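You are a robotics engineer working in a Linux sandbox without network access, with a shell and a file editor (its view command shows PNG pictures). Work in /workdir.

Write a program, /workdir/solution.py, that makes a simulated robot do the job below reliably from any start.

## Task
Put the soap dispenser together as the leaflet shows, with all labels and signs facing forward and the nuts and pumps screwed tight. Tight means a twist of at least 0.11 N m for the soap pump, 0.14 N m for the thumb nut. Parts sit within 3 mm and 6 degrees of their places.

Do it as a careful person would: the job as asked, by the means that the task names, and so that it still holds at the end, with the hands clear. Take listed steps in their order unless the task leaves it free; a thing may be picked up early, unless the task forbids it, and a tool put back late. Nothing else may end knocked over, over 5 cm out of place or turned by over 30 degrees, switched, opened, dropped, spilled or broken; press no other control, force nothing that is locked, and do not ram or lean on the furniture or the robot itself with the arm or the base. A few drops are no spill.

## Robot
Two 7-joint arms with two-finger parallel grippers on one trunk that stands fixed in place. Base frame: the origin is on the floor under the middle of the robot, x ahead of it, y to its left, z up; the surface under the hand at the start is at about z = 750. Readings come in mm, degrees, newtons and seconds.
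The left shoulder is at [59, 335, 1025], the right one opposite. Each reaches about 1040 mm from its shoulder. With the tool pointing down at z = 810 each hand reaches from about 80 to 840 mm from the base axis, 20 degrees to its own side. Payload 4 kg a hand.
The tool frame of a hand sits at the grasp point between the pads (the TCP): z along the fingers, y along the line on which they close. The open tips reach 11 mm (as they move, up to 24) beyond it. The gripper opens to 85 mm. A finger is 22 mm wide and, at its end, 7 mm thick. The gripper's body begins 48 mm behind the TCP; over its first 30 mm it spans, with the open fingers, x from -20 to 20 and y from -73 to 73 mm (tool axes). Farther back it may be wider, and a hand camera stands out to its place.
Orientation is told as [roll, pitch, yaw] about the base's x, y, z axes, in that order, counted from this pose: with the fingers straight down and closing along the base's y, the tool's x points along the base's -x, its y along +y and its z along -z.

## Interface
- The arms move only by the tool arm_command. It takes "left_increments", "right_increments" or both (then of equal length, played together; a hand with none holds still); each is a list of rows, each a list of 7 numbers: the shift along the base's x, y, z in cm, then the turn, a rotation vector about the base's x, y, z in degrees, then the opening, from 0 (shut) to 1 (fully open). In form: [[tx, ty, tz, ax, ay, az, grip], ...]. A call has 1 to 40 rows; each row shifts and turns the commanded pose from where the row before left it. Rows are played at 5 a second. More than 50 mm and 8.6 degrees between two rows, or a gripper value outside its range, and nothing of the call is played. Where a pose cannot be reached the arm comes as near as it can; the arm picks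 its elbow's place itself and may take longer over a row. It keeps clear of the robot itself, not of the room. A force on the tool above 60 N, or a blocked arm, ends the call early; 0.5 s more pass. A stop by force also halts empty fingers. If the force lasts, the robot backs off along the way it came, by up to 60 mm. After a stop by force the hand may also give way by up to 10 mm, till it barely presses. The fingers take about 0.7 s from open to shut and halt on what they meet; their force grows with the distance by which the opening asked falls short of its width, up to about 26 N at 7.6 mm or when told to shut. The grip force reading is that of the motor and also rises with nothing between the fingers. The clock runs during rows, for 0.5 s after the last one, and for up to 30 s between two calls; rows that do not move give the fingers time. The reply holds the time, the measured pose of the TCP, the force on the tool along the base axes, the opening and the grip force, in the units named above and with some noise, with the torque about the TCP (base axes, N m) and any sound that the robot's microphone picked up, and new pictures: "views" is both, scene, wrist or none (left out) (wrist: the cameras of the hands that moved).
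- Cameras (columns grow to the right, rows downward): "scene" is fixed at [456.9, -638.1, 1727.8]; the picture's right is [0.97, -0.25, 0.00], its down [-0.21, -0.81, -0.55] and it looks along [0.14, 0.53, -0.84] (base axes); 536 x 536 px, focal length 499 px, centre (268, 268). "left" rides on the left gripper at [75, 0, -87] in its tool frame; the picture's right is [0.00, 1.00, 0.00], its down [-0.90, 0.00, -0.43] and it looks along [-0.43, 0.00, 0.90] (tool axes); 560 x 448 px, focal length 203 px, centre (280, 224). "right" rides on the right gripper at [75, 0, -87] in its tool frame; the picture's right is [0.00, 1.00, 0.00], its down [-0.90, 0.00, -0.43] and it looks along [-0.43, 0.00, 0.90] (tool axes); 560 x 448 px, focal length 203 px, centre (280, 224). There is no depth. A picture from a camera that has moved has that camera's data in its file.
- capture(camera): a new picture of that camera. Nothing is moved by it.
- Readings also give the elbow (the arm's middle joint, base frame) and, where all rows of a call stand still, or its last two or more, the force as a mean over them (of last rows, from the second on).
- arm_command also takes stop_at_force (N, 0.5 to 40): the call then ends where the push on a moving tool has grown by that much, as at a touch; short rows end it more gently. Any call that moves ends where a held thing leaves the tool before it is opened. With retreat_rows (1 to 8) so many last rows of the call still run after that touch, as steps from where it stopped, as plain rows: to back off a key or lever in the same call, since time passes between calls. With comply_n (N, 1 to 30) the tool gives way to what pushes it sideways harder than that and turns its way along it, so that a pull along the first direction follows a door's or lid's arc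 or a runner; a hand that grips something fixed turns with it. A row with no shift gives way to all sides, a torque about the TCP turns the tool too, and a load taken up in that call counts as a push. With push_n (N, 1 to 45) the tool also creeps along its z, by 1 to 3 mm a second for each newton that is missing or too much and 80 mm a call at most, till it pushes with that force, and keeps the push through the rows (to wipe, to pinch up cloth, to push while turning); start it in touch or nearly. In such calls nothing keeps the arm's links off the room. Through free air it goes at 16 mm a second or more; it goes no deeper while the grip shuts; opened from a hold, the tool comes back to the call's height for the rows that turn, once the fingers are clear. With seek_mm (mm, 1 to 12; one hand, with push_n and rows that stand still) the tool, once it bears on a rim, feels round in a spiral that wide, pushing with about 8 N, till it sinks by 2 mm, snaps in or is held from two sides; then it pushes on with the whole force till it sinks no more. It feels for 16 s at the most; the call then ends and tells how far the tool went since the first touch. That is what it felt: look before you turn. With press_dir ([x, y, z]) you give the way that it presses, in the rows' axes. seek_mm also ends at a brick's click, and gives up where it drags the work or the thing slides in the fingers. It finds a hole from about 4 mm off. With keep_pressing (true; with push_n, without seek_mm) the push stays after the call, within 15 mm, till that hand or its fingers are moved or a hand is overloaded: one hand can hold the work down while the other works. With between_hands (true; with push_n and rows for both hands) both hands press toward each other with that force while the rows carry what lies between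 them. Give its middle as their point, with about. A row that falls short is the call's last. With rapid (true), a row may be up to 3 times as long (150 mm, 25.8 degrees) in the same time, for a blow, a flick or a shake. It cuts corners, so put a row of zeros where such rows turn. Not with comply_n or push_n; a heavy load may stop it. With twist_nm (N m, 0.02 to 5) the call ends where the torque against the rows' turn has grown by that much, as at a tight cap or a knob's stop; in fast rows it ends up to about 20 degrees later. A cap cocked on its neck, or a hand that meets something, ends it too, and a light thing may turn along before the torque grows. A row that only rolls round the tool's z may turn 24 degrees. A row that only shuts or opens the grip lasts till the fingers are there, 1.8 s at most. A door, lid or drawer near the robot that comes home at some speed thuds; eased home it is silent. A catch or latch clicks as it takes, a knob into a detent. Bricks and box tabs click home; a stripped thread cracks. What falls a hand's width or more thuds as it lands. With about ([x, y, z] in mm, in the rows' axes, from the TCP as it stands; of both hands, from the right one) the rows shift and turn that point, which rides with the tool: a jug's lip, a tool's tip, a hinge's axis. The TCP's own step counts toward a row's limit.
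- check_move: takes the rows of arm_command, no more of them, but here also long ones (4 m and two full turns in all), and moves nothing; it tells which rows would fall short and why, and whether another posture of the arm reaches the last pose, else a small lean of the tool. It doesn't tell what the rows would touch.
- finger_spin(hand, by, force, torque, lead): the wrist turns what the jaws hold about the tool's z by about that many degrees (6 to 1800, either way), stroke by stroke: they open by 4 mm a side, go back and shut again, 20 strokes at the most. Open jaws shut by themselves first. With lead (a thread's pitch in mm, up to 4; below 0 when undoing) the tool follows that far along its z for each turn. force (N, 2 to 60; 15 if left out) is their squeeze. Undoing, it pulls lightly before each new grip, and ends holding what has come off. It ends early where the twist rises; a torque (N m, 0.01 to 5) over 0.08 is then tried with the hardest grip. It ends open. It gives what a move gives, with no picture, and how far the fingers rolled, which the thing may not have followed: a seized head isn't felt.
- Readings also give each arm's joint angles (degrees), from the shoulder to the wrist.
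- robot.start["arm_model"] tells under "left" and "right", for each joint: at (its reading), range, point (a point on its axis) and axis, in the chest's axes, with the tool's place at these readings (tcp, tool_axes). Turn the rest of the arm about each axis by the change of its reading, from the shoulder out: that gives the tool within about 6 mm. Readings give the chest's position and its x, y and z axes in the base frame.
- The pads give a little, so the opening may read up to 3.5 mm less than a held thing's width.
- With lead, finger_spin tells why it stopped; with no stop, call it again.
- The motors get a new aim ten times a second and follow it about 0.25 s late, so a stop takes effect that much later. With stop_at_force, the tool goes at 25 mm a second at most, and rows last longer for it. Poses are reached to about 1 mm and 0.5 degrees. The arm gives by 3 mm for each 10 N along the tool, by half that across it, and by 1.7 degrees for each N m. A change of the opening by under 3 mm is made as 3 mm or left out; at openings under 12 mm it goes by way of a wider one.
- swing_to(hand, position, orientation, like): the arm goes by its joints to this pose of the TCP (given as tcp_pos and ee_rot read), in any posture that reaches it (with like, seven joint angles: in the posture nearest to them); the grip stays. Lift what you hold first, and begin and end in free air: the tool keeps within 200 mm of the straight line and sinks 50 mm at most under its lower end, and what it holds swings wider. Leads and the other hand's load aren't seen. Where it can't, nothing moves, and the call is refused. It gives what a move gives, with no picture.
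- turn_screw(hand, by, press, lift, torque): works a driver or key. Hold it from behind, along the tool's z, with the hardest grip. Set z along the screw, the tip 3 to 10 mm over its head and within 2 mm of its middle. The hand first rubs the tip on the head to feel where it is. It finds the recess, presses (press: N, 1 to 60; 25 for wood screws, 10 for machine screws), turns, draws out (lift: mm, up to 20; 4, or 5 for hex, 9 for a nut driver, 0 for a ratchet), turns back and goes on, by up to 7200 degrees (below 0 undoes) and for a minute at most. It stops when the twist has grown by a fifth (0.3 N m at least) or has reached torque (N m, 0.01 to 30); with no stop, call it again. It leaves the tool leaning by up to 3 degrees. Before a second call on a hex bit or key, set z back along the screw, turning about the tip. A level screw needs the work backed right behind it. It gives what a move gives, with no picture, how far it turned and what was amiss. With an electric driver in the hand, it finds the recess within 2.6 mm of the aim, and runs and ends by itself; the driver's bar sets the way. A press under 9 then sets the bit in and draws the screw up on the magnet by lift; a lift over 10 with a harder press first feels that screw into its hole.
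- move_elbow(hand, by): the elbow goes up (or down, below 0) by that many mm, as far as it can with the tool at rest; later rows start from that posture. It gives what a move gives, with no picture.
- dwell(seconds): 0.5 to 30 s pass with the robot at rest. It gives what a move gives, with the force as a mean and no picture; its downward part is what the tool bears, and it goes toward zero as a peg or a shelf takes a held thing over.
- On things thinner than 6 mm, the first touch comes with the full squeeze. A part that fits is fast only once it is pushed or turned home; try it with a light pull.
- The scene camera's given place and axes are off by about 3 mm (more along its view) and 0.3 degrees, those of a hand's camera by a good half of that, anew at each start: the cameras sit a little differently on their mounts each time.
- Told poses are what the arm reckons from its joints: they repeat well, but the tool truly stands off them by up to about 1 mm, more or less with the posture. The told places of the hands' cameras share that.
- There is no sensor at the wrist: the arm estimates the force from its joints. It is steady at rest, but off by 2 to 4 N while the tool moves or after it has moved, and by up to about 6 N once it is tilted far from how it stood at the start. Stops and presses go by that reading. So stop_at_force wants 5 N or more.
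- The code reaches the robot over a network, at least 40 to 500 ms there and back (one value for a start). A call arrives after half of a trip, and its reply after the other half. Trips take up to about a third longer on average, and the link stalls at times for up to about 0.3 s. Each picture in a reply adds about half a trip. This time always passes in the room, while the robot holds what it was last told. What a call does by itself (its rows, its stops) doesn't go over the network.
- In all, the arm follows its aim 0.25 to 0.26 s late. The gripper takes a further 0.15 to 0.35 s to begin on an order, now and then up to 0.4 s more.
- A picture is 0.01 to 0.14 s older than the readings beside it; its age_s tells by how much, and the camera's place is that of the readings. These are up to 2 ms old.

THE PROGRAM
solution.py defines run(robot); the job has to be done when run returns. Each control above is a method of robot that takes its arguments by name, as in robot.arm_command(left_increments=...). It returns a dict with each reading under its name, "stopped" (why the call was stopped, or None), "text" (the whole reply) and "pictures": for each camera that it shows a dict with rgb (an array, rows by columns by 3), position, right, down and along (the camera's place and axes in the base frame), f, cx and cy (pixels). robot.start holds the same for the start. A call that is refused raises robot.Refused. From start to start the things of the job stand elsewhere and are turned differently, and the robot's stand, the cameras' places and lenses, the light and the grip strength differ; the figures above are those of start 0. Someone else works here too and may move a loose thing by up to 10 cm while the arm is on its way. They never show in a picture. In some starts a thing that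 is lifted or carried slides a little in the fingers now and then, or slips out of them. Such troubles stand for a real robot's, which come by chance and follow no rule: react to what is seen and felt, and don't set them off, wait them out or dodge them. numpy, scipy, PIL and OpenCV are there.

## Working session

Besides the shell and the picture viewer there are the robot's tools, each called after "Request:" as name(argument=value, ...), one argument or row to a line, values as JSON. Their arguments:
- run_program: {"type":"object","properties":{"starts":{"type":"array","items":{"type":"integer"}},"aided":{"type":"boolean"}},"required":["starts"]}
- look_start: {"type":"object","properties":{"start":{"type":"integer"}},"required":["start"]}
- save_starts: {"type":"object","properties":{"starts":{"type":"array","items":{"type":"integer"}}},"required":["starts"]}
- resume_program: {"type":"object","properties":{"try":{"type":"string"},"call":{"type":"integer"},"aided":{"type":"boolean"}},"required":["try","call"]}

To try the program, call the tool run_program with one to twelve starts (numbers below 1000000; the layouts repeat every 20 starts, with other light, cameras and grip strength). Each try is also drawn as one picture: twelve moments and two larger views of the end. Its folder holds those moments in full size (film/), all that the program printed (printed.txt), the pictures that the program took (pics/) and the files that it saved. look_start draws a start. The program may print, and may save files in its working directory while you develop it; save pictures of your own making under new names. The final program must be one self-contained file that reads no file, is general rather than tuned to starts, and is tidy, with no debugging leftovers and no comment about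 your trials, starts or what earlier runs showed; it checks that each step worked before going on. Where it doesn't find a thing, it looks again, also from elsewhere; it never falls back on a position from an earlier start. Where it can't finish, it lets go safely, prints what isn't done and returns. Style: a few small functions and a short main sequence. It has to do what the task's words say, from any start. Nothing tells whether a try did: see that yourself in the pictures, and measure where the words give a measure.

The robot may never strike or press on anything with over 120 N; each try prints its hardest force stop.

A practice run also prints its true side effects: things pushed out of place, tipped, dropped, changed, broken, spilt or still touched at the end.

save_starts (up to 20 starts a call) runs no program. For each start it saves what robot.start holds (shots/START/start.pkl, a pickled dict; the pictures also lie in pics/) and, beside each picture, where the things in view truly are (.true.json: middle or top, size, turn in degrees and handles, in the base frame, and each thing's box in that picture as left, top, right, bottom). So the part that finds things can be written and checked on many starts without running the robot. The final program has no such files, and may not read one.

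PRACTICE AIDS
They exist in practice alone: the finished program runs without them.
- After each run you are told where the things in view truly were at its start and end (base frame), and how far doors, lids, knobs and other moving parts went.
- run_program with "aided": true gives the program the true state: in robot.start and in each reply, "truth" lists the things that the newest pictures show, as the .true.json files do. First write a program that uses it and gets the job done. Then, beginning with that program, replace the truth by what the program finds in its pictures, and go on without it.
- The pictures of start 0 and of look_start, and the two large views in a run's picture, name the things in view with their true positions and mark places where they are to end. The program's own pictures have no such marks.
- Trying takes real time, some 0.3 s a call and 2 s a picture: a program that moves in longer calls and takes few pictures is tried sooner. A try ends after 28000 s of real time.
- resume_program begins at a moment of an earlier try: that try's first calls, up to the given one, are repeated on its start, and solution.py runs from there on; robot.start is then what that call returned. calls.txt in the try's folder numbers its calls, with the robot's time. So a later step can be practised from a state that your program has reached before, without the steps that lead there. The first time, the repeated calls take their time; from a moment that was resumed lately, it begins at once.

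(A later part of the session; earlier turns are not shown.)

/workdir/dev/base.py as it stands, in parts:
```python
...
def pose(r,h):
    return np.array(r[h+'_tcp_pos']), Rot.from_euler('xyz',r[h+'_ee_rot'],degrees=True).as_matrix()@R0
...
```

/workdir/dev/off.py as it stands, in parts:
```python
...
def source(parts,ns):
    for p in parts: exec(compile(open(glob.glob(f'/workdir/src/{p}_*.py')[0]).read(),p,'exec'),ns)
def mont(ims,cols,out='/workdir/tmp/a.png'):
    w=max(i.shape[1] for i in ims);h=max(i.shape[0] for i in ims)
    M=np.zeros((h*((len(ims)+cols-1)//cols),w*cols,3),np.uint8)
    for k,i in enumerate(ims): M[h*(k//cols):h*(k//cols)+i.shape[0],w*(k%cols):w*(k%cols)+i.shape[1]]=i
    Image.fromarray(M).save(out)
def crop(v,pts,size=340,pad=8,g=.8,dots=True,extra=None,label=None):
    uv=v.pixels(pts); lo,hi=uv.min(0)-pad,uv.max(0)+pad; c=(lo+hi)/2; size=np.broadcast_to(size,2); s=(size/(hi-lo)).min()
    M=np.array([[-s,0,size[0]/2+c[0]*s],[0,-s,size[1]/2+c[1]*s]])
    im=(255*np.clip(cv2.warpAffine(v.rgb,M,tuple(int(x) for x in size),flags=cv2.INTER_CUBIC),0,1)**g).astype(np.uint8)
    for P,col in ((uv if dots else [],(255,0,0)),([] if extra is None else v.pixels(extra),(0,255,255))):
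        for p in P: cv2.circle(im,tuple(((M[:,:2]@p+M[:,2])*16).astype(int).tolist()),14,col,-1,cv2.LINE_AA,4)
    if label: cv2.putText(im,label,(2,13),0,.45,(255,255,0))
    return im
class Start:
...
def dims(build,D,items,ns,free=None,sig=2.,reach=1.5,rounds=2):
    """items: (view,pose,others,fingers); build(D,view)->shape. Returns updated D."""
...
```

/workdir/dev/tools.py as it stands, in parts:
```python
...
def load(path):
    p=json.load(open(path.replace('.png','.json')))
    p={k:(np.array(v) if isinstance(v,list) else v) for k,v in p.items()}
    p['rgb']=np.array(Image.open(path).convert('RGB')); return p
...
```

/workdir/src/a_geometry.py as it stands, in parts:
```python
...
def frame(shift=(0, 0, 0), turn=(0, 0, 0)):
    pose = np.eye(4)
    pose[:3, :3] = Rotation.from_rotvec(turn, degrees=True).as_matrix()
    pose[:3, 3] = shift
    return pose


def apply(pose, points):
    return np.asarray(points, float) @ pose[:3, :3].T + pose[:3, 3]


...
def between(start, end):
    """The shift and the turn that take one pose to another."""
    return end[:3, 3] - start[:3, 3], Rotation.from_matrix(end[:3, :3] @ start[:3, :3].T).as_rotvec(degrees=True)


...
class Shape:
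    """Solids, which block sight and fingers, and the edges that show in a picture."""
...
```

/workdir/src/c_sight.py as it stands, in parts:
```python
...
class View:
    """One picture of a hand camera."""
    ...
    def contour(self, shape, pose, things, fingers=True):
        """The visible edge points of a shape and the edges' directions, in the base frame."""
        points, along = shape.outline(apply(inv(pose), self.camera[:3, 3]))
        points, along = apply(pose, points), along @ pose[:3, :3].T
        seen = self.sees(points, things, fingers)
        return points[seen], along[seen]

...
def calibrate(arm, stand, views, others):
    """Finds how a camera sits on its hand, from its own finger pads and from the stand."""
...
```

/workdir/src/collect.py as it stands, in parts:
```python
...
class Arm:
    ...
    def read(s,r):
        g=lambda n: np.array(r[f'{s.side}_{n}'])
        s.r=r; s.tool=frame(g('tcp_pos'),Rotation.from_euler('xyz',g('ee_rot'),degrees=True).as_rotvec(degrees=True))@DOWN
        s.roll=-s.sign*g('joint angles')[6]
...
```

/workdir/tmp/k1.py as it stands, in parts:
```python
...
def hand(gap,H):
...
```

```bash
cd /workdir; cat src/collect.py; echo ------; cat dev/off.py; echo ------; cat tmp/k1.py; echo -----; cat solution.py | tail -50
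```

```text
import numpy as np, pickle
from scipy.spatial.transform import Rotation
UP=np.array([0,0,1.])
def unit(v): return v/np.maximum(np.linalg.norm(v,axis=-1,keepdims=True),1e-9)
def frame(shift=(0,0,0),turn=(0,0,0)):
    T=np.eye(4); T[:3,3]=shift; T[:3,:3]=Rotation.from_rotvec(turn,degrees=True).as_matrix(); return T
DOWN=frame(turn=(0,180,0))
def apply(T,X): return np.asarray(X,float)@T[:3,:3].T+T[:3,3]
def between(A,B): return B[:3,3]-A[:3,3],Rotation.from_matrix(B[:3,:3]@A[:3,:3].T).as_rotvec(degrees=True)
def wrap(a): return (a+180)%360-180
def down(p,yaw): return frame(p,(0,0,yaw))@DOWN
def yaw_of(T): return np.degrees(np.arctan2(-T[0,1],T[1,1]))
class Arm:
    def __init__(s,robot,side,log):
        s.robot,s.side,s.log=robot,side,log; s.sign=1 if side=='left' else -1; s.opening=85; s.read(robot.start)
    def read(s,r):
        g=lambda n: np.array(r[f'{s.side}_{n}'])
        s.r=r; s.tool=frame(g('tcp_pos'),Rotation.from_euler('xyz',g('ee_rot'),degrees=True).as_rotvec(degrees=True))@DOWN
        s.roll=-s.sign*g('joint angles')[6]
    def posture(s,tool):
        sh=np.array([59,335*s.sign,1025.]); w=apply(tool,(0,0,-310)); L=np.linalg.norm(w-sh); u=(w-sh)/L
        a=(421**2-314**2+L*L)/2/L; h=np.sqrt(max(421**2-a*a,0)); up=unit(UP-u*u[2])
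        e=sh+a*u+h*(.94*up+.34*s.sign*np.cross(up,u)); f=unit(w-e)@tool[:3,:3]
        return np.degrees(np.arctan2(f[1],f[0])),np.degrees(np.arccos(f[2])),L
    def play(s,path,tag=None):
        rows,at=[],s.tool
        for P in path:
            d,w=between(at,P); n=int(max(np.linalg.norm(d)/48,np.linalg.norm(w)/8.4))+1
            rows+=[[*map(float,d/10/n),*map(float,w/n),s.opening/85]]*n; at=P
        rows.append([0]*6+[s.opening/85])
        for k in range(0,len(rows),40):
            kw={'views':'wrist'} if tag and k+40>=len(rows) else {}
            s.read(s.robot.arm_command(**{s.side+'_increments':rows[k:k+40]},**kw))
            if s.r['stopped'] or 'reach' in s.r['text']: print('!!',tag,s.r['stopped'],[l for l in s.r['text'].split('\n') if 'reach' in l])
        if tag:
            s.log.append((tag,s.r)); print(tag,s.side,s.tool[:3,3].round(),'yaw %.0f roll %.0f est %.0f bend %.0f L %.0f'%(yaw_of(s.tool),s.roll,*s.posture(s.tool)),s.r[s.side+'_joint angles'],s.r['time'])
    def travel(s,p,yaw,tag=None,z=985):
        B=down(p,yaw); a,b=s.tool[:3,3].copy(),np.array(p,float); a[2]=max(a[2],z); b[2]=max(b[2],z)
        y0=yaw_of(s.tool); r=s.posture(B)[0]
        ya=wrap(y0-s.roll+180)+s.roll; yb=wrap(yaw-r+180)+r
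        s.play([down(a+(b-a)*t,ya+(yb-ya)*t-180) for t in np.linspace(0,1,2+int(abs(yb-ya)/100))]+[B],tag)
    def hover(s,p,roll,tag):
        yaw=roll-s.posture(down(p,0))[0]; p=np.array(p,float)
        while s.posture(down(p,yaw))[2]>715: p[0]-=10
        s.travel(p,yaw,tag)
def run(robot):
    log=[('start',robot.start)]; L,R=Arm(robot,'left',log),Arm(robot,'right',log); rng=np.random.default_rng(int(L.tool[0,3]*10))
    seen={}
    def note(r):
        for t in r.get('truth',[]): seen[t['name'],tuple(np.round(np.array(t['centre'])/15))]=t
    def things(n):
        for _,r in log: note(r)
        return [np.array(t['centre']) for (k,_),t in seen.items() if n in k]
    R.travel((330,-430,1130),-60)
    for A in (L,R):
        k=A.sign
        for p,y in(((450,120*k,1060),90),((540,260*k,1060),180),((450,330*k,1060),270)): A.travel(p,y*k,'survey')
        c=things('stand')[0]
        for roll,g in((120,85),(0,50),(-120,20)):
            A.opening=g; A.hover((*c[:2],975),roll*k,'calib')
        A.opening=45
        if A is L:
            for c in things(' refill'): A.hover((*c[:2],975),rng.uniform(-130,30),'bottle')
            A.opening=60; A.hover((*things('shampoo sign')[0][:2],975),rng.uniform(-130,130),'sign')
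            A.travel((330,430,1130),60)
        else:
            A.opening=60; A.hover((*things('lock plate')[0][:2],975),-90,'plate')
            A.opening=45; pumps=things('soap pump'); A.hover((*pumps[0][:2],975),0,'pump')
            A.opening=40
            for c in things('thumb nut'):
                r=rng.uniform(-130,-50)
                A.hover((*c[:2],975),r,'nut')
                free=min(np.linalg.norm((c-p)[:2]) for p in pumps)>130 and c[0]<680
                low=[t for t in seen.values() if 'nut' in t['name'] and t['centre']==list(c)][0]['tilt']
                for dr in((0,90,180) if low else (0,)):
                    A.hover((*c[:2],850 if free else 945),r+dr,'nut')
    pickle.dump(log,open('log.pkl','wb'))
------
"""offline helpers: exec the sources, load data"""
import sys,pickle,types,glob,json
import numpy as np, cv2
from PIL import Image
np.set_printoptions(precision=2,suppress=True,linewidth=170)
def source(parts,ns):
    for p in parts: exec(compile(open(glob.glob(f'/workdir/src/{p}_*.py')[0]).read(),p,'exec'),ns)
def mont(ims,cols,out='/workdir/tmp/a.png'):
    w=max(i.shape[1] for i in ims);h=max(i.shape[0] for i in ims)
    M=np.zeros((h*((len(ims)+cols-1)//cols),w*cols,3),np.uint8)
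    for k,i in enumerate(ims): M[h*(k//cols):h*(k//cols)+i.shape[0],w*(k%cols):w*(k%cols)+i.shape[1]]=i
    Image.fromarray(M).save(out)
def crop(v,pts,size=340,pad=8,g=.8,dots=True,extra=None,label=None):
    uv=v.pixels(pts); lo,hi=uv.min(0)-pad,uv.max(0)+pad; c=(lo+hi)/2; size=np.broadcast_to(size,2); s=(size/(hi-lo)).min()
    M=np.array([[-s,0,size[0]/2+c[0]*s],[0,-s,size[1]/2+c[1]*s]])
    im=(255*np.clip(cv2.warpAffine(v.rgb,M,tuple(int(x) for x in size),flags=cv2.INTER_CUBIC),0,1)**g).astype(np.uint8)
    for P,col in ((uv if dots else [],(255,0,0)),([] if extra is None else v.pixels(extra),(0,255,255))):
        for p in P: cv2.circle(im,tuple(((M[:,:2]@p+M[:,2])*16).astype(int).tolist()),14,col,-1,cv2.LINE_AA,4)
    if label: cv2.putText(im,label,(2,13),0,.45,(255,255,0))
    return im
class Start:
    def __init__(s,n,ns,tags=None):
        Rot=ns['Rotation']; s.n=n; log=pickle.load(open(f'/workdir/data/{n}.pkl','rb')); s.views=[]; s.arms={}; seen={}
        for tag,r in log:
            for t in r.get('truth',[]):
                if not any(k==t['name'] and np.linalg.norm(np.subtract(u['centre'],t['centre']))<15 for (k,_),u in seen.items()): seen[t['name'],len(seen)]=t
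            for side,p in r['pictures'].items():
                if side=='scene': continue
                tool=ns['frame'](r[side+'_tcp_pos'],Rot.from_euler('xyz',r[side+'_ee_rot'],degrees=True).as_rotvec(degrees=True))@ns['frame'](turn=(0,180,0))
                a=s.arms.setdefault(side,types.SimpleNamespace(side=side,mount=ns['frame']((75,0,-87),Rot.from_euler('xyz',[-25.55,0,90],degrees=True).as_rotvec(degrees=True))))
                a.tool,a.gap=tool,r[side+'_finger_gap']
                if tags is None or tag in tags:
                    v=ns['View'](a,p); v.tag=tag; v.gap=a.gap; s.views.append(v)
        s.truth=list(seen.values())
    def t(s,name): return [t for t in s.truth if name in t['name']]
    def v(s,tag,side=None): return [v for v in s.views if v.tag in tag.split() and side in(None,v.arm.side)]
def dims(build,D,items,ns,free=None,sig=2.,reach=1.5,rounds=2):
    """items: (view,pose,others,fingers); build(D,view)->shape. Returns updated D."""
    D=dict(D); free=free or list(D); apply=ns['apply']; inv=np.linalg.inv; D0=dict(D)
    for _ in range(rounds):
        R=[];M=[];W=[]; cache={}
        for v,pose,others,fingers in items:
            def sh(k):
                key=(k,None if fingers else v.gap)
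                if key not in cache: cache[key]=build({**D,**({k:D[k]+1e-4} if k else {})},v)
                return cache[key]
            eye=apply(inv(pose),v.camera[:3,3])
            def raw(s):
                p,a,o,r=np.split(s.edges,[3,6,9],1); n=ns['unit'](np.cross(a,p-eye))*np.sign(r); return p+n*abs(r),a,(n*o).sum(1)>=.69*np.linalg.norm(o,axis=1)
            p,a,ok=raw(sh(None)); ok&=~sh(None).hides(eye,p,-.3); ok&=v.sees(apply(pose,p),others,fingers)
            if ok.sum()<4: continue
            m,w,g=v.match(apply(pose,p[ok]),a[ok]@pose[:3,:3].T,reach); g=g@pose[:3,:3]
            R.append(np.array([(((raw(sh(k))[0]-p)[ok]*g).sum(1)*1e4 if len(sh(k).edges)==len(p) else 0*m) for k in free]).T); M.append(m); W.append(w*.1)
        R,M,W=map(np.concatenate,(R,M,W))
        st=ns['solve'](R,M,W,reach,np.array([D[k]-D0[k] for k in free]),[sig]*len(free))
        for k,d in zip(free,st): D[k]+=d
    print(' '.join(f'{k}={D[k]:.2f}' for k in free),'| med',np.median(abs(M[W>.05])).round(3),len(M))
    return D
------
import sys; sys.path.insert(0,'dev')
from off import *
ns=globals(); source('ac',ns)
def tip(gap): return np.sqrt(57.5**2-(gap/2-5.7)**2)-33
H=dict(t1=.3,g1=.2,g2=.2,t2=.2,g3=1.2,t3=37.3,g4=7.3)
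def hand(gap,H):
    s=Shape(); t=tip(gap); g=gap/2
    for k in(-1,1):
        s.box(0,k*(g+3.7),t-37.2,t-.5,10.5,3.3,drawn=False); s.box(0,k*(g+10.5),t-46,t-7,9,4,drawn=False)
        s.box(0,k*(g+17),t-68,t-40,15,15,drawn=False); s.box(0,k*(g/2+33),t-96,t-48,21,g/4+22,drawn=False)
        for a,b in (((-7,g,t+H['t1']),(7,g,t+H['t1'])),((-11,g+H['g1'],t-30),(-11,g+H['g1'],t-5)),((11,g+2,t+H['t2']),(11,g+6,t+H['t2'])),
                    ((11,g+H['g3'],t-35),(11,g+H['g3'],t-4)),((11,g+2,t-H['t3']),(11,g+5.5,t-H['t3'])),((11,g+H['g4'],t-35),(11,g+H['g4'],t-1.1))):
            s.line(np.array(a)*(1,k,1),np.array(b)*(1,k,1))
    s.box(0,0,-112,-48,22,45,drawn=False); return s
def hand_shape(gap): return hand(gap,H)
D=dict(hx=145.1,hy=50.1,f=1.5,pitch=70,py=16,po=28.1,ph=32.5,pi=25,pl=29.5,sy=-35,sox=30,soy=5.7,sh=20,six=27,siy=3,sl=17.5,qx=125,qy=16,qh=118,qr=6.02,th=135,tr=3)
def stand(P,v=None):
    s=Shape(); s.box(0,0,0,12,P['hx'],P['hy'],P['f'])
    for k in(-1,0,1):
        x=k*P['pitch']
        for y,ox,oy,h,ix,iy,l in((P['py'],P['po'],P['po'],P['ph'],P['pi'],P['pi'],P['pl']),(P['sy'],P['sox'],P['soy'],P['sh'],P['six'],P['siy'],P['sl'])):
            s.rim(x,y,12,ox,oy); s.rim(x,y,h,ox,oy); s.rim(x,y,12,ix,iy); s.rim(x,y,l,ix,iy)
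            for u in(-1,1):
                s.box(x+u*(ox+ix)/2,y,0,l,(ox-ix)/2,oy,drawn=False); s.box(x,y+u*(oy+iy)/2,0,l,ox,(oy-iy)/2,drawn=False)
                s.box(x+u*(ox-.6),y,0,h,.6,oy,drawn=False); s.box(x,y+u*(oy-.6),0,h,ox,.6,drawn=False)
    for k in(-1,1):
        s.rod(k*P['qx'],P['qy'],12,P['qh'],P['qr']); s.rod(k*P['qx'],P['qy'],P['qh'],P['th'],P['tr'])
    return s
if __name__=='__main__':
    S=[Start(n,ns,['calib']) for n in range(20,40)]
    for s in S:
        t=s.t('stand')[0]; s.p0=frame((*t['centre'][:2],750),(0,0,t['yaw'])); s.st={h:types.SimpleNamespace(pose=s.p0) for h in s.arms}; s.m0=s.arms['left'].mount
    for it in range(4):
        sh=stand(D); E=[]
        for s in S:
            for h,a in s.arms.items():
                for v in s.v('calib',h): v.fingers=hand(v.gap,H)
                st=s.st[h]; st.shape=sh; st.pose=s.p0; a.mount=s.m0; calibrate(a,st,s.v('calib',h),[])
                E.append([*np.concatenate(between(s.p0,st.pose))[[0,1,2,5]],*np.concatenate(between(np.eye(4),inv(s.m0)@a.mount))])
        E=np.array(E); print('mean',E.mean(0),'\nsd  ',E.std(0),'L-R sd',(E[::2]-E[1::2])[:,:4].std(0))
        D=dims(stand,D,[(v,s.st[v.arm.side].pose,[],True) for s in S for v in s.views],ns,rounds=1)
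        H=dims(lambda P,v:hand(v.gap,P),H,[(v,v.tool,[],False) for s in S for v in s.views],ns,rounds=1)
    pickle.dump((D,H),open('tmp/DH.pkl','wb'))
    mont([crop(v,v.contour(v.fingers,v.tool,[],False)[0],(690,230),g=.6) for v in S[3].views[:2]+S[7].views[4:]]+[crop(v,v.contour(sh,s.st[v.arm.side].pose,[])[0],(690,230)) for s in (S[2],S[10]) for v in s.views[:1]],2)
-----
    def go(s,h,p,R,g=None,views=None,step=40,tag='',**kw):
        if g is not None: s.g[h]=g
        g=s.g[h]
        p0,Rr=pose(s.r,h)
        d=np.array(p)-p0; w=Rot.from_matrix(R@Rr.T).as_rotvec(degrees=True)
        n=int(max(np.linalg.norm(d)/step,np.linalg.norm(w)/7,0))+1
        rows=[[*(d/10/n),*(w/n),g]]*n+[[0]*6+[g]]
        if views: kw['views']=views
        s.r=s.robot.arm_command(**{h+'_increments':[[float(v) for v in r] for r in rows]},**kw)
        s.rep(h,tag)
    def rows(s,h,rows,tag='',**kw):
        s.r=s.robot.arm_command(**{h+'_increments':[[float(v) for v in r] for r in rows]},**kw); s.g[h]=rows[-1][6]
        s.rep(h,tag)
    def grip(s,h,g,**kw): s.rows(h,[[0]*6+[g]]*2,tag='grip',**kw)
    def call(s,h,name,**kw):
        s.r=getattr(s.robot,name)(hand=h,**kw); s.rep(h,name)
    def cap(s,c,tag=''):
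        r=s.robot.capture(camera=c); s.log.append((tag,r)); return r
    def look(s,h,target,dist,yaw,elev,tag='look'):
        a=np.radians(yaw); e=np.radians(elev)
        al=np.array([np.cos(a)*np.cos(e),np.sin(a)*np.cos(e),-np.sin(e)])
        R=Rz(yaw)@Ry(-(64.4-elev))@R0
        c=np.array(target)-al*dist
        s.go(h,c-R@np.array([75,0,-87]),R,views='wrist',tag=tag)
    def truth(s,names=None):
        r=s.cap('scene')
        for t in r.get('truth',[]):
            if names is None or any(n in t['name'] for n in names): print('   truth',t['name'],t['centre'],t['yaw'],t['tilt'])
    def save(s): pickle.dump(s.log,open('log.pkl','wb'))
S=np.array([540.15,-49.76,750.]); RS=Rz(-131)
st=lambda x,y,z: S+RS@np.array([x,y,z])
def tip(gap): return np.sqrt(57.5**2-(gap/2-5.7)**2)-33
Y=lambda a: Rz(a)@R0
Z=lambda z: np.array([0,0,z])
def down(b,h,d,f=8,tag='down',step=5):
    n=int(np.ceil(d/step)); b.rows(h,[[0,0,-d/n/10,0,0,0,b.g[h]]]*n,tag=tag,stop_at_force=f)
def at(b,h,p,R,tag=''):
    b.go(h,p,R,tag=tag); b.go(h,p,R,tag=tag)
def run(robot):
    b=B(robot); h='left'; b.rep=lambda *a:None
    b.go('right',[400,-500,1120],Y(-60))
    b.go(h,[480,50,1000],Y(50),g=1)
    for (x,y,z),dist,yaw,el in (((0,-35,16),150,-41,40),((0,-35,16),135,-41,65),((0,-30,16),140,49,75),((0,10,25),150,139,60),((0,-30,16),150,139,50),((0,-35,16),160,-11,30)):
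        p,R=pose(b.r,h); b.go(h,[p[0],p[1],980],R)
        a=np.radians(yaw); e=np.radians(el)
        al=np.array([np.cos(a)*np.cos(e),np.sin(a)*np.cos(e),-np.sin(e)])
        R=Rz(yaw)@Ry(-(64.4-el))@R0
        c=st(x,y,z)-al*dist; p=c-R@np.array([75,0,-87])
        b.go(h,[p[0],p[1],980],R); b.go(h,p,R,views='wrist',stop_at_force=10); b.log.append(('close',b.r))
    b.save()
```

Request:
run_program(
  starts=[0],
  aided=true,
)

```text
start 0: the program ran to its end; ended at 79 s after 20 calls; force stops 0; side effects: none; picture: runs/017_start0/film.png
truly, at the start (base frame, mm): dispenser stand middle [540.0, -50.0, 817.0], turned -131.0 degrees; shampoo refill middle [605.0, 151.0, 825.0], turned -177.0 degrees; shampoo sign middle [530.0, 220.0, 772.0], turned -90.0 degrees; conditioner refill middle [645.0, 298.0, 825.0], turned -95.0 degrees; conditioner sign middle [530.0, 148.0, 772.0], turned -90.0 degrees; body wash refill middle [665.0, 220.0, 825.0], turned -87.0 degrees; body wash sign middle [530.0, 292.0, 772.0], turned -90.0 degrees; lock plate middle [720.0, -95.0, 774.0], turned -90.0 degrees; soap pump middle [640.0, -319.0, 842.0], turned -90.0 degrees; soap pump middle [640.0, -389.0, 842.0], turned -90.0 degrees; soap pump middle [639.0, -459.0, 842.0], turned -90.0 degrees; thumb nut middle [700.0, -515.0, 761.0], turned 26.0 degrees; thumb nut middle [575.0, -324.0, 765.0], turned 157.0 degrees; refill board middle [605.0, 220.0, 758.0], turned -90.0 degrees; pump board middle [608.0, -389.0, 809.0], turned -90.0 degrees
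truly, at the end (base frame, mm): dispenser stand middle [540.0, -50.0, 817.0], turned -131.0 degrees; shampoo refill middle [605.0, 151.0, 825.0], turned -177.0 degrees; shampoo sign middle [530.0, 220.0, 772.0], turned -90.0 degrees; conditioner refill middle [645.0, 298.0, 825.0], turned -95.0 degrees; conditioner sign middle [530.0, 148.0, 772.0], turned -90.0 degrees; body wash refill middle [665.0, 220.0, 825.0], turned -87.0 degrees; body wash sign middle [530.0, 292.0, 772.0], turned -90.0 degrees; lock plate middle [720.0, -95.0, 774.0], turned -90.0 degrees; soap pump middle [640.0, -319.0, 842.0], turned -90.0 degrees; soap pump middle [640.0, -389.0, 842.0], turned -90.0 degrees; soap pump middle [639.0, -459.0, 842.0], turned -90.0 degrees; thumb nut middle [700.0, -515.0, 761.0], turned 26.0 degrees; thumb nut middle [575.0, -324.0, 765.0], turned 157.0 degrees; plate rest middle [720.0, -95.0, 760.0], turned -90.0 degrees; refill board middle [605.0, 220.0, 758.0], turned -90.0 degrees; pump board middle [608.0, -389.0, 809.0], turned -90.0 degrees
```

```bash
cd /workdir; cat > tmp/v3.py <<'E'
import pickle,numpy as np,cv2,sys
sys.path.insert(0,'dev')
from off import mont
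log=pickle.load(open('runs/017_start0/log.pkl','rb'))
ims=[]
for t,r in log:
    if t=='close':
        p=r['pictures']['left']['rgb']; c=p[110:330,140:420][::-1,::-1]
        ims.append(cv2.resize((255*(c/255.)**.7).astype(np.uint8),None,fx=2.4,fy=2.4,interpolation=cv2.INTER_CUBIC))
mont(ims,2)
E
python3 tmp/v3.py
```

```text
(no output)
```

View /workdir/tmp/a.png

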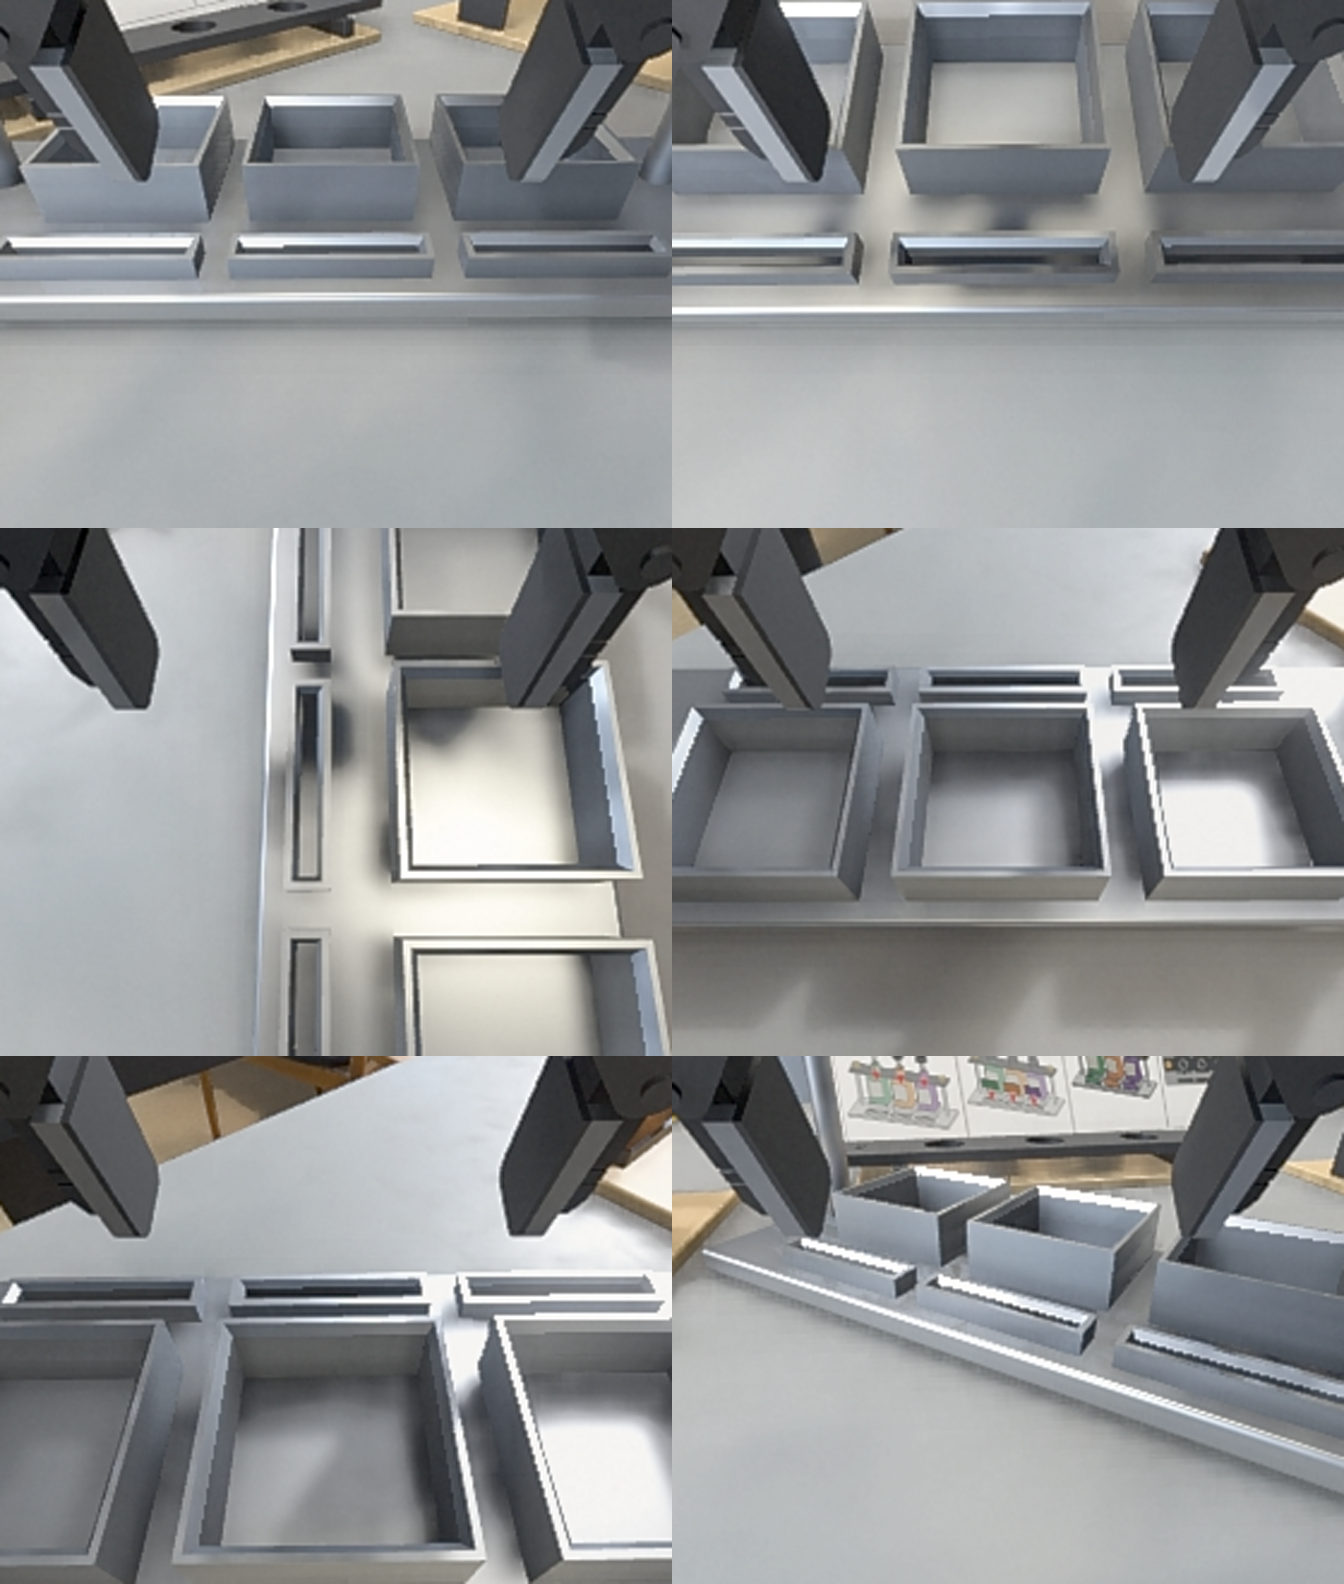

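```bash
cd /workdir; cat > tmp/k4.py <<'E'
import sys; sys.path.insert(0,'dev')
from off import *
ns=globals(); source('ac',ns)
exec(open('tmp/k1.py').read().split("D=dict(hx")[0].split("source('ac',ns)")[1])
H=dict(t1=.1,g1=0,g2=.2,t2=-.6,g3=1.45,t3=37.5,g4=6.5)
D=dict(hx=145,hy=50,f=1.5,pitch=70,py=16,po=28,ph=32,pi=25,pl=29.5,pc=26.5,sy=-35,sox=29.5,soy=5.5,sh=20,six=27,siy=3,sl=17.5,sc=1.5,qx=125,qy=16,qh=118,qr=6.02,th=135,tr=3)
def stand(P,v=None):
    s=Shape(); s.box(0,0,0,12,P['hx'],P['hy'],P['f'])
    for k in(-1,0,1):
        x=k*P['pitch']
        for y,ox,oy,h,ix,iy,l,c in((P['py'],P['po'],P['po'],P['ph'],P['pi'],P['pi'],P['pl'],P['pc']-P['pi']),(P['sy'],P['sox'],P['soy'],P['sh'],P['six'],P['siy'],P['sl'],P['sc'])):
            s.rim(x,y,12,ox,oy); s.rim(x,y,h,ox,oy); s.rim(x,y,12,ix,iy); s.rim(x,y,l,ix,iy); s.rim(x,y,h,ix+c,iy+c)
            for u in(-1,1):
                s.box(x+u*(ox+ix)/2,y,0,l,(ox-ix)/2,oy,drawn=False); s.box(x,y+u*(oy+iy)/2,0,l,ox,(oy-iy)/2,drawn=False)
                s.box(x+u*(ox-.6),y,0,h,.6,oy,drawn=False); s.box(x,y+u*(oy-.6),0,h,ox,.6,drawn=False)
    for k in(-1,1):
        s.rod(k*P['qx'],P['qy'],12,P['qh'],P['qr']); s.rod(k*P['qx'],P['qy'],P['qh'],P['th'],P['tr'])
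    return s
if __name__=='__main__':
    log=pickle.load(open('runs/017_start0/log.pkl','rb'))
    a=types.SimpleNamespace(mount=frame((75,0,-87),Rotation.from_euler('xyz',[-25.5,0,90],degrees=True).as_rotvec(degrees=True))); m0=a.mount
    V=[]
    for t,r in log:
        if t=='close':
            a.tool=frame(r['left_tcp_pos'],Rotation.from_euler('xyz',r['left_ee_rot'],degrees=True).as_rotvec(degrees=True))@frame(turn=(0,180,0)); a.gap=r['left_finger_gap']
            v=View(a,r['pictures']['left']); v.gap=a.gap; V.append(v)
    st=types.SimpleNamespace(pose=frame((540.15,-49.76,750),(0,0,-131)),shape=stand(D))
    calibrate(a,st,V,[]); print(st.pose[:3,3],between(np.eye(4),inv(m0)@a.mount))
    P=[st.pose]*6
    for it in range(4):
        sh=stand(D)
        P=[fit(sh,p,[v],[],[1,1,1,.1,.1,.1],reaches=(2,1.5,1.5))[0] for p,v in zip(P,V)]
        print([ (p[:3,3]-st.pose[:3,3]).round(1) for p in P])
        D=dims(stand,D,[(v,p,[],True) for v,p in zip(V,P)],ns,rounds=1,free=[k for k in D if k not in('pitch','qx','qh','py','qy')])
    sh=stand(D)
    mont([crop(v,apply(p,[(-40,-52,0),(40,-52,0),(-40,45,32),(40,45,32)]),(690,500),dots=False,extra=v.contour(sh,p,[])[0]) for v,p in list(zip(V,P))[:4]],2)
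E
python3 tmp/k4.py
```

```text
[539.14 -49.08 750.4 ] (array([-1.22,  0.73,  1.53]), array([ 0.16, -0.11,  0.28]))
[array([-0.1, -0.5, -0.4]), array([ 0.2,  0.2, -0. ]), array([ 0.2, -0.2, -1. ]), array([ 0.3, -0.2,  0.1]), array([0.1, 0.1, 0. ]), array([-0.2,  0.6,  0.5])]
hx=144.70 hy=49.93 f=1.50 po=27.99 ph=32.36 pi=24.86 pl=30.22 pc=26.52 sy=-35.01 sox=29.73 soy=5.63 sh=20.11 six=26.80 siy=2.93 sl=17.59 sc=1.39 qr=5.99 th=135.00 tr=3.00 | med 0.486 8118
[array([-0.1, -0.4, -0.1]), array([ 0.2,  0.1, -0.1]), array([ 0.1, -0.1, -1.1]), array([ 0.3, -0.2,  0. ]), array([-0.1, -0.2, -0.1]), array([-0.3,  0.5,  0.4])]
hx=144.53 hy=49.80 f=1.38 po=28.02 ph=32.83 pi=24.75 pl=30.52 pc=26.56 sy=-34.98 sox=30.09 soy=5.89 sh=20.18 six=26.76 siy=2.85 sl=17.63 sc=1.23 qr=5.98 th=135.00 tr=3.00 | med 0.431 7928
[array([ 0.1, -0.3, -0.1]), array([ 0.2, -0. , -0.1]), array([-0. ,  0.1, -0.3]), array([ 0.3, -0.2,  0.2]), array([ 0. , -0.3, -0.1]), array([-0.2,  0. ,  0.1])]
hx=144.41 hy=49.69 f=1.27 po=28.16 ph=33.52 pi=24.62 pl=30.65 pc=26.64 sy=-34.98 sox=30.14 soy=6.03 sh=20.14 six=26.63 siy=2.65 sl=17.80 sc=1.39 qr=5.99 th=135.00 tr=3.00 | med 0.347 8051
[array([ 0.1, -0.2, -0.1]), array([ 0.2, -0.1,  0. ]), array([-0.1,  0.1,  0. ]), array([ 0.3, -0.3,  0.1]), array([ 0. , -0.4,  0.1]), array([-0. , -0.2, -0. ])]
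hx=144.28 hy=49.60 f=1.19 po=28.17 ph=33.70 pi=24.56 pl=30.67 pc=26.58 sy=-34.99 sox=30.12 soy=6.07 sh=20.10 six=26.59 siy=2.62 sl=17.76 sc=1.41 qr=5.99 th=135.00 tr=3.00 | med 0.213 8000
```

View /workdir/tmp/a.png

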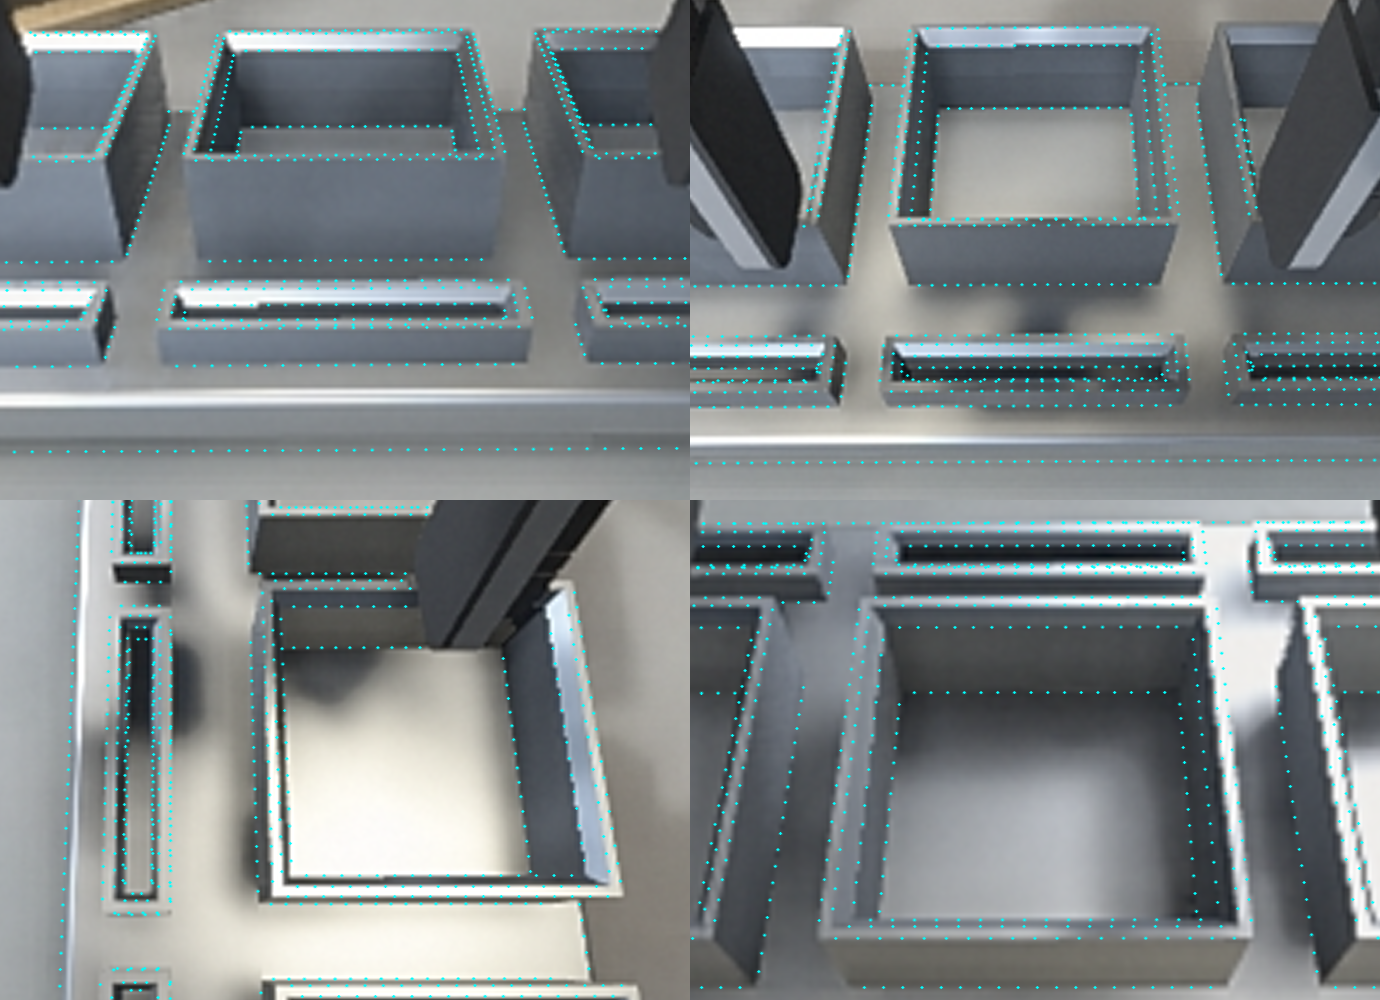

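```bash
cd /workdir; cat > tmp/k5.py <<'E'
exec(open('tmp/k4.py').read().split("if __name__")[0])
D.update(hx=144.3,hy=49.5,f=1.2,po=28.1,ph=34,pi=24.6,pl=31,pc=26.6,sox=30.1,soy=6.1,sh=20,six=26.6,siy=2.6,sl=17.75,sc=1.5)
S=[Start(n,ns,['calib']) for n in range(20,40)]
m0=frame((75,0,-87),Rotation.from_euler('xyz',[-25.5,0,90],degrees=True).as_rotvec(degrees=True))
for s in S:
    t=s.t('stand')[0]; s.p0=frame((*t['centre'][:2],750),(0,0,t['yaw'])); s.st={h:types.SimpleNamespace(pose=s.p0) for h in s.arms}
for it in range(3):
    sh=stand(D); E=[]
    for s in S:
        for h,a in s.arms.items():
            for v in s.v('calib',h): v.fingers=hand(v.gap,H)
            st=s.st[h]; st.shape=sh; st.pose=s.p0; a.mount=m0; calibrate(a,st,s.v('calib',h),[])
            E.append([*np.concatenate(between(s.p0,st.pose))[[0,1,2,5]],*np.concatenate(between(np.eye(4),inv(m0)@a.mount))])
    E=np.array(E); print('mean',E.mean(0),'\nsd  ',E.std(0),'L-R sd',(E[::2]-E[1::2])[:,:4].std(0))
    dims(stand,D,[(v,s.st[v.arm.side].pose,[],True) for s in S for v in s.views],ns,rounds=1)
    H=dims(lambda P,v:hand(v.gap,P),H,[(v,v.tool,[],False) for s in S for v in s.views],ns,rounds=2)
E
time python3 tmp/k5.py
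```

```text
mean [-0.42  0.32 -0.96 -0.01 -0.04  0.32 -0.06  0.08  0.01  0.01] 
sd   [0.99 0.71 0.56 0.34 0.74 0.99 1.98 0.11 0.1  0.07] L-R sd [0.69 0.78 0.57 0.14]
hx=144.35 hy=49.41 f=1.65 pitch=70.13 py=15.99 po=28.14 ph=33.34 pi=24.52 pl=31.40 pc=26.54 sy=-35.06 sox=29.96 soy=5.80 sh=19.43 six=26.31 siy=2.32 sl=15.30 sc=1.87 qx=125.07 qy=15.97 qh=118.41 qr=5.89 th=134.16 tr=2.93 | med 0.319 223520
t1=0.10 g1=-0.04 g2=0.20 t2=-1.29 g3=1.47 t3=37.52 g4=6.49 | med 0.082 8950
mean [-0.42  0.32 -0.96 -0.01 -0.04  0.33 -0.07  0.08  0.01  0.01] 
sd   [0.99 0.71 0.56 0.34 0.74 0.99 1.98 0.11 0.1  0.07] L-R sd [0.69 0.78 0.57 0.14]
hx=144.35 hy=49.41 f=1.66 pitch=70.13 py=15.99 po=28.14 ph=33.35 pi=24.52 pl=31.40 pc=26.54 sy=-35.06 sox=29.96 soy=5.80 sh=19.42 six=26.31 siy=2.32 sl=15.30 sc=1.87 qx=125.07 qy=15.97 qh=118.41 qr=5.89 th=134.16 tr=2.93 | med 0.319 223522
t1=0.10 g1=-0.04 g2=0.20 t2=-2.75 g3=1.47 t3=37.53 g4=6.49 | med 0.084 8948
mean [-0.42  0.32 -1.09 -0.   -0.04  0.26  0.05  0.08  0.01  0.01] 
sd   [0.99 0.71 0.57 0.34 0.73 0.98 1.95 0.11 0.1  0.08] L-R sd [0.69 0.78 0.62 0.14]
hx=144.35 hy=49.41 f=1.65 pitch=70.13 py=15.99 po=28.14 ph=33.35 pi=24.52 pl=31.40 pc=26.54 sy=-35.06 sox=29.96 soy=5.80 sh=19.42 six=26.31 siy=2.32 sl=15.30 sc=1.87 qx=125.07 qy=15.97 qh=118.41 qr=5.89 th=134.15 tr=2.93 | med 0.319 223540
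t1=0.22 g1=-0.04 g2=0.20 t2=-3.46 g3=1.47 t3=37.42 g4=6.50 | med 0.087 8976
real	1m12.437s
user	1m11.205s
sys	0m2.059s
```

```bash
cd /workdir; cat tmp/v1.py; cat tmp/tab.py; python3 tmp/v1.py survey 32; python3 - <<'E'
import pickle
log=pickle.load(open('data/32.pkl','rb'))
for t in log[0][1]['truth']: print(t)
E
```

```text
import sys; sys.path.insert(0,'dev')
from tools import *
ims=[]
for s in map(int,sys.argv[2:]):
    for tag,r in pickle.load(open(f'data/{s}.pkl','rb')):
        if tag==sys.argv[1]: ims.append(cv2.resize(list(r['pictures'].values())[0]['rgb'][:380][::-1,::-1],None,fx=.83,fy=.83,interpolation=cv2.INTER_AREA))
mont(ims,3,'tmp/a.png')
import json,pickle,collections
T=collections.defaultdict(list)
for s in range(20):
    seen={}
    for c in ('scene','left','right'):
        for t in json.load(open(f'shots/{s}/pics/000_{c}.true.json'))['things']:
            seen[(t['name'],tuple(t['centre']))]=t
    for (n,c),t in sorted(seen.items()):
        T[n].append(f"{s}:{[int(v) for v in c]} y{t['yaw']:.0f}"+(f" t{t['tilt']}" if t['tilt'] else '')+''.join(f' {k}={v}' for k,v in t.items() if k not in('name','centre','size','yaw','tilt','foot_top_z','box')))
for n,l in T.items():
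    print(n); print('  '+'; '.join(l))
for s in range(20):
    st=pickle.load(open(f'shots/{s}/start.pkl','rb'))
    print(s,st['left_tcp_pos'],st['left_ee_rot'],st['right_tcp_pos'],st['right_ee_rot'],st['chest position'],st['chest axes'][0],[ (c,p['f'],p['rgb'].shape[:2]) for c,p in st['pictures'].items()], st['pictures']['scene']['position'])
{'name': 'dispenser stand', 'centre': [360.0, -35.0, 817.0], 'size': [290.0, 100.0, 135.0], 'yaw': 91.0, 'tilt': 0, 'foot_top_z': [750.0, 885.0]}
{'name': 'shampoo refill', 'centre': [461.0, 76.0, 778.0], 'size': [48.0, 48.0, 135.0], 'yaw': -179.0, 'tilt': 90, 'foot_top_z': [750.0, 806.0]}
{'name': 'shampoo sign', 'centre': [330.0, 270.0, 772.0], 'size': [52.0, 4.0, 28.0], 'yaw': -90.0, 'tilt': 0, 'foot_top_z': [758.0, 786.0]}
{'name': 'conditioner refill', 'centre': [445.0, 348.0, 825.0], 'size': [48.0, 48.0, 135.0], 'yaw': -95.0, 'tilt': 0, 'foot_top_z': [758.0, 893.0]}
{'name': 'conditioner sign', 'centre': [330.0, 198.0, 772.0], 'size': [52.0, 4.0, 28.0], 'yaw': -90.0, 'tilt': 0, 'foot_top_z': [758.0, 786.0]}
{'name': 'body wash refill', 'centre': [465.0, 270.0, 825.0], 'size': [48.0, 48.0, 135.0], 'yaw': -87.0, 'tilt': 0, 'foot_top_z': [758.0, 893.0]}
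{'name': 'body wash sign', 'centre': [330.0, 342.0, 772.0], 'size': [52.0, 4.0, 28.0], 'yaw': -90.0, 'tilt': 0, 'foot_top_z': [758.0, 786.0]}
{'name': 'lock plate', 'centre': [526.0, -33.0, 774.0], 'size': [280.0, 44.0, 8.0], 'yaw': -87.0, 'tilt': 0, 'foot_top_z': [770.0, 778.0]}
{'name': 'soap pump', 'centre': [427.0, -329.0, 842.0], 'size': [32.0, 48.0, 144.0], 'yaw': -96.0, 'tilt': 0, 'foot_top_z': [770.0, 914.0]}
{'name': 'soap pump', 'centre': [420.0, -398.0, 842.0], 'size': [32.0, 48.0, 144.0], 'yaw': -96.0, 'tilt': 0, 'foot_top_z': [770.0, 914.0]}
{'name': 'soap pump', 'centre': [412.0, -468.0, 842.0], 'size': [32.0, 48.0, 144.0], 'yaw': -96.0, 'tilt': 0, 'foot_top_z': [770.0, 914.0]}
{'name': 'thumb nut', 'centre': [285.0, -289.0, 761.0], 'size': [22.0, 22.0, 15.0], 'yaw': -94.0, 'tilt': 86, 'foot_top_z': [746.0, 776.0]}
{'name': 'thumb nut', 'centre': [485.0, -240.0, 757.0], 'size': [22.0, 22.0, 15.0], 'yaw': -132.0, 'tilt': 0, 'foot_top_z': [750.0, 765.0]}
{'name': 'plate rest', 'centre': [526.0, -33.0, 760.0], 'size': [260.0, 65.0, 20.0], 'yaw': -87.0, 'tilt': 0, 'foot_top_z': [750.0, 770.0]}
{'name': 'dispenser leaflet', 'centre': [696.0, -65.0, 883.0], 'size': [420.0, 193.0, 265.0], 'yaw': -86.0, 'tilt': 0, 'foot_top_z': [750.0, 1015.0]}
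{'name': 'refill board', 'centre': [405.0, 270.0, 758.0], 'size': [230.0, 200.0, 16.0], 'yaw': -90.0, 'tilt': 0, 'foot_top_z': [750.0, 766.0]}
```

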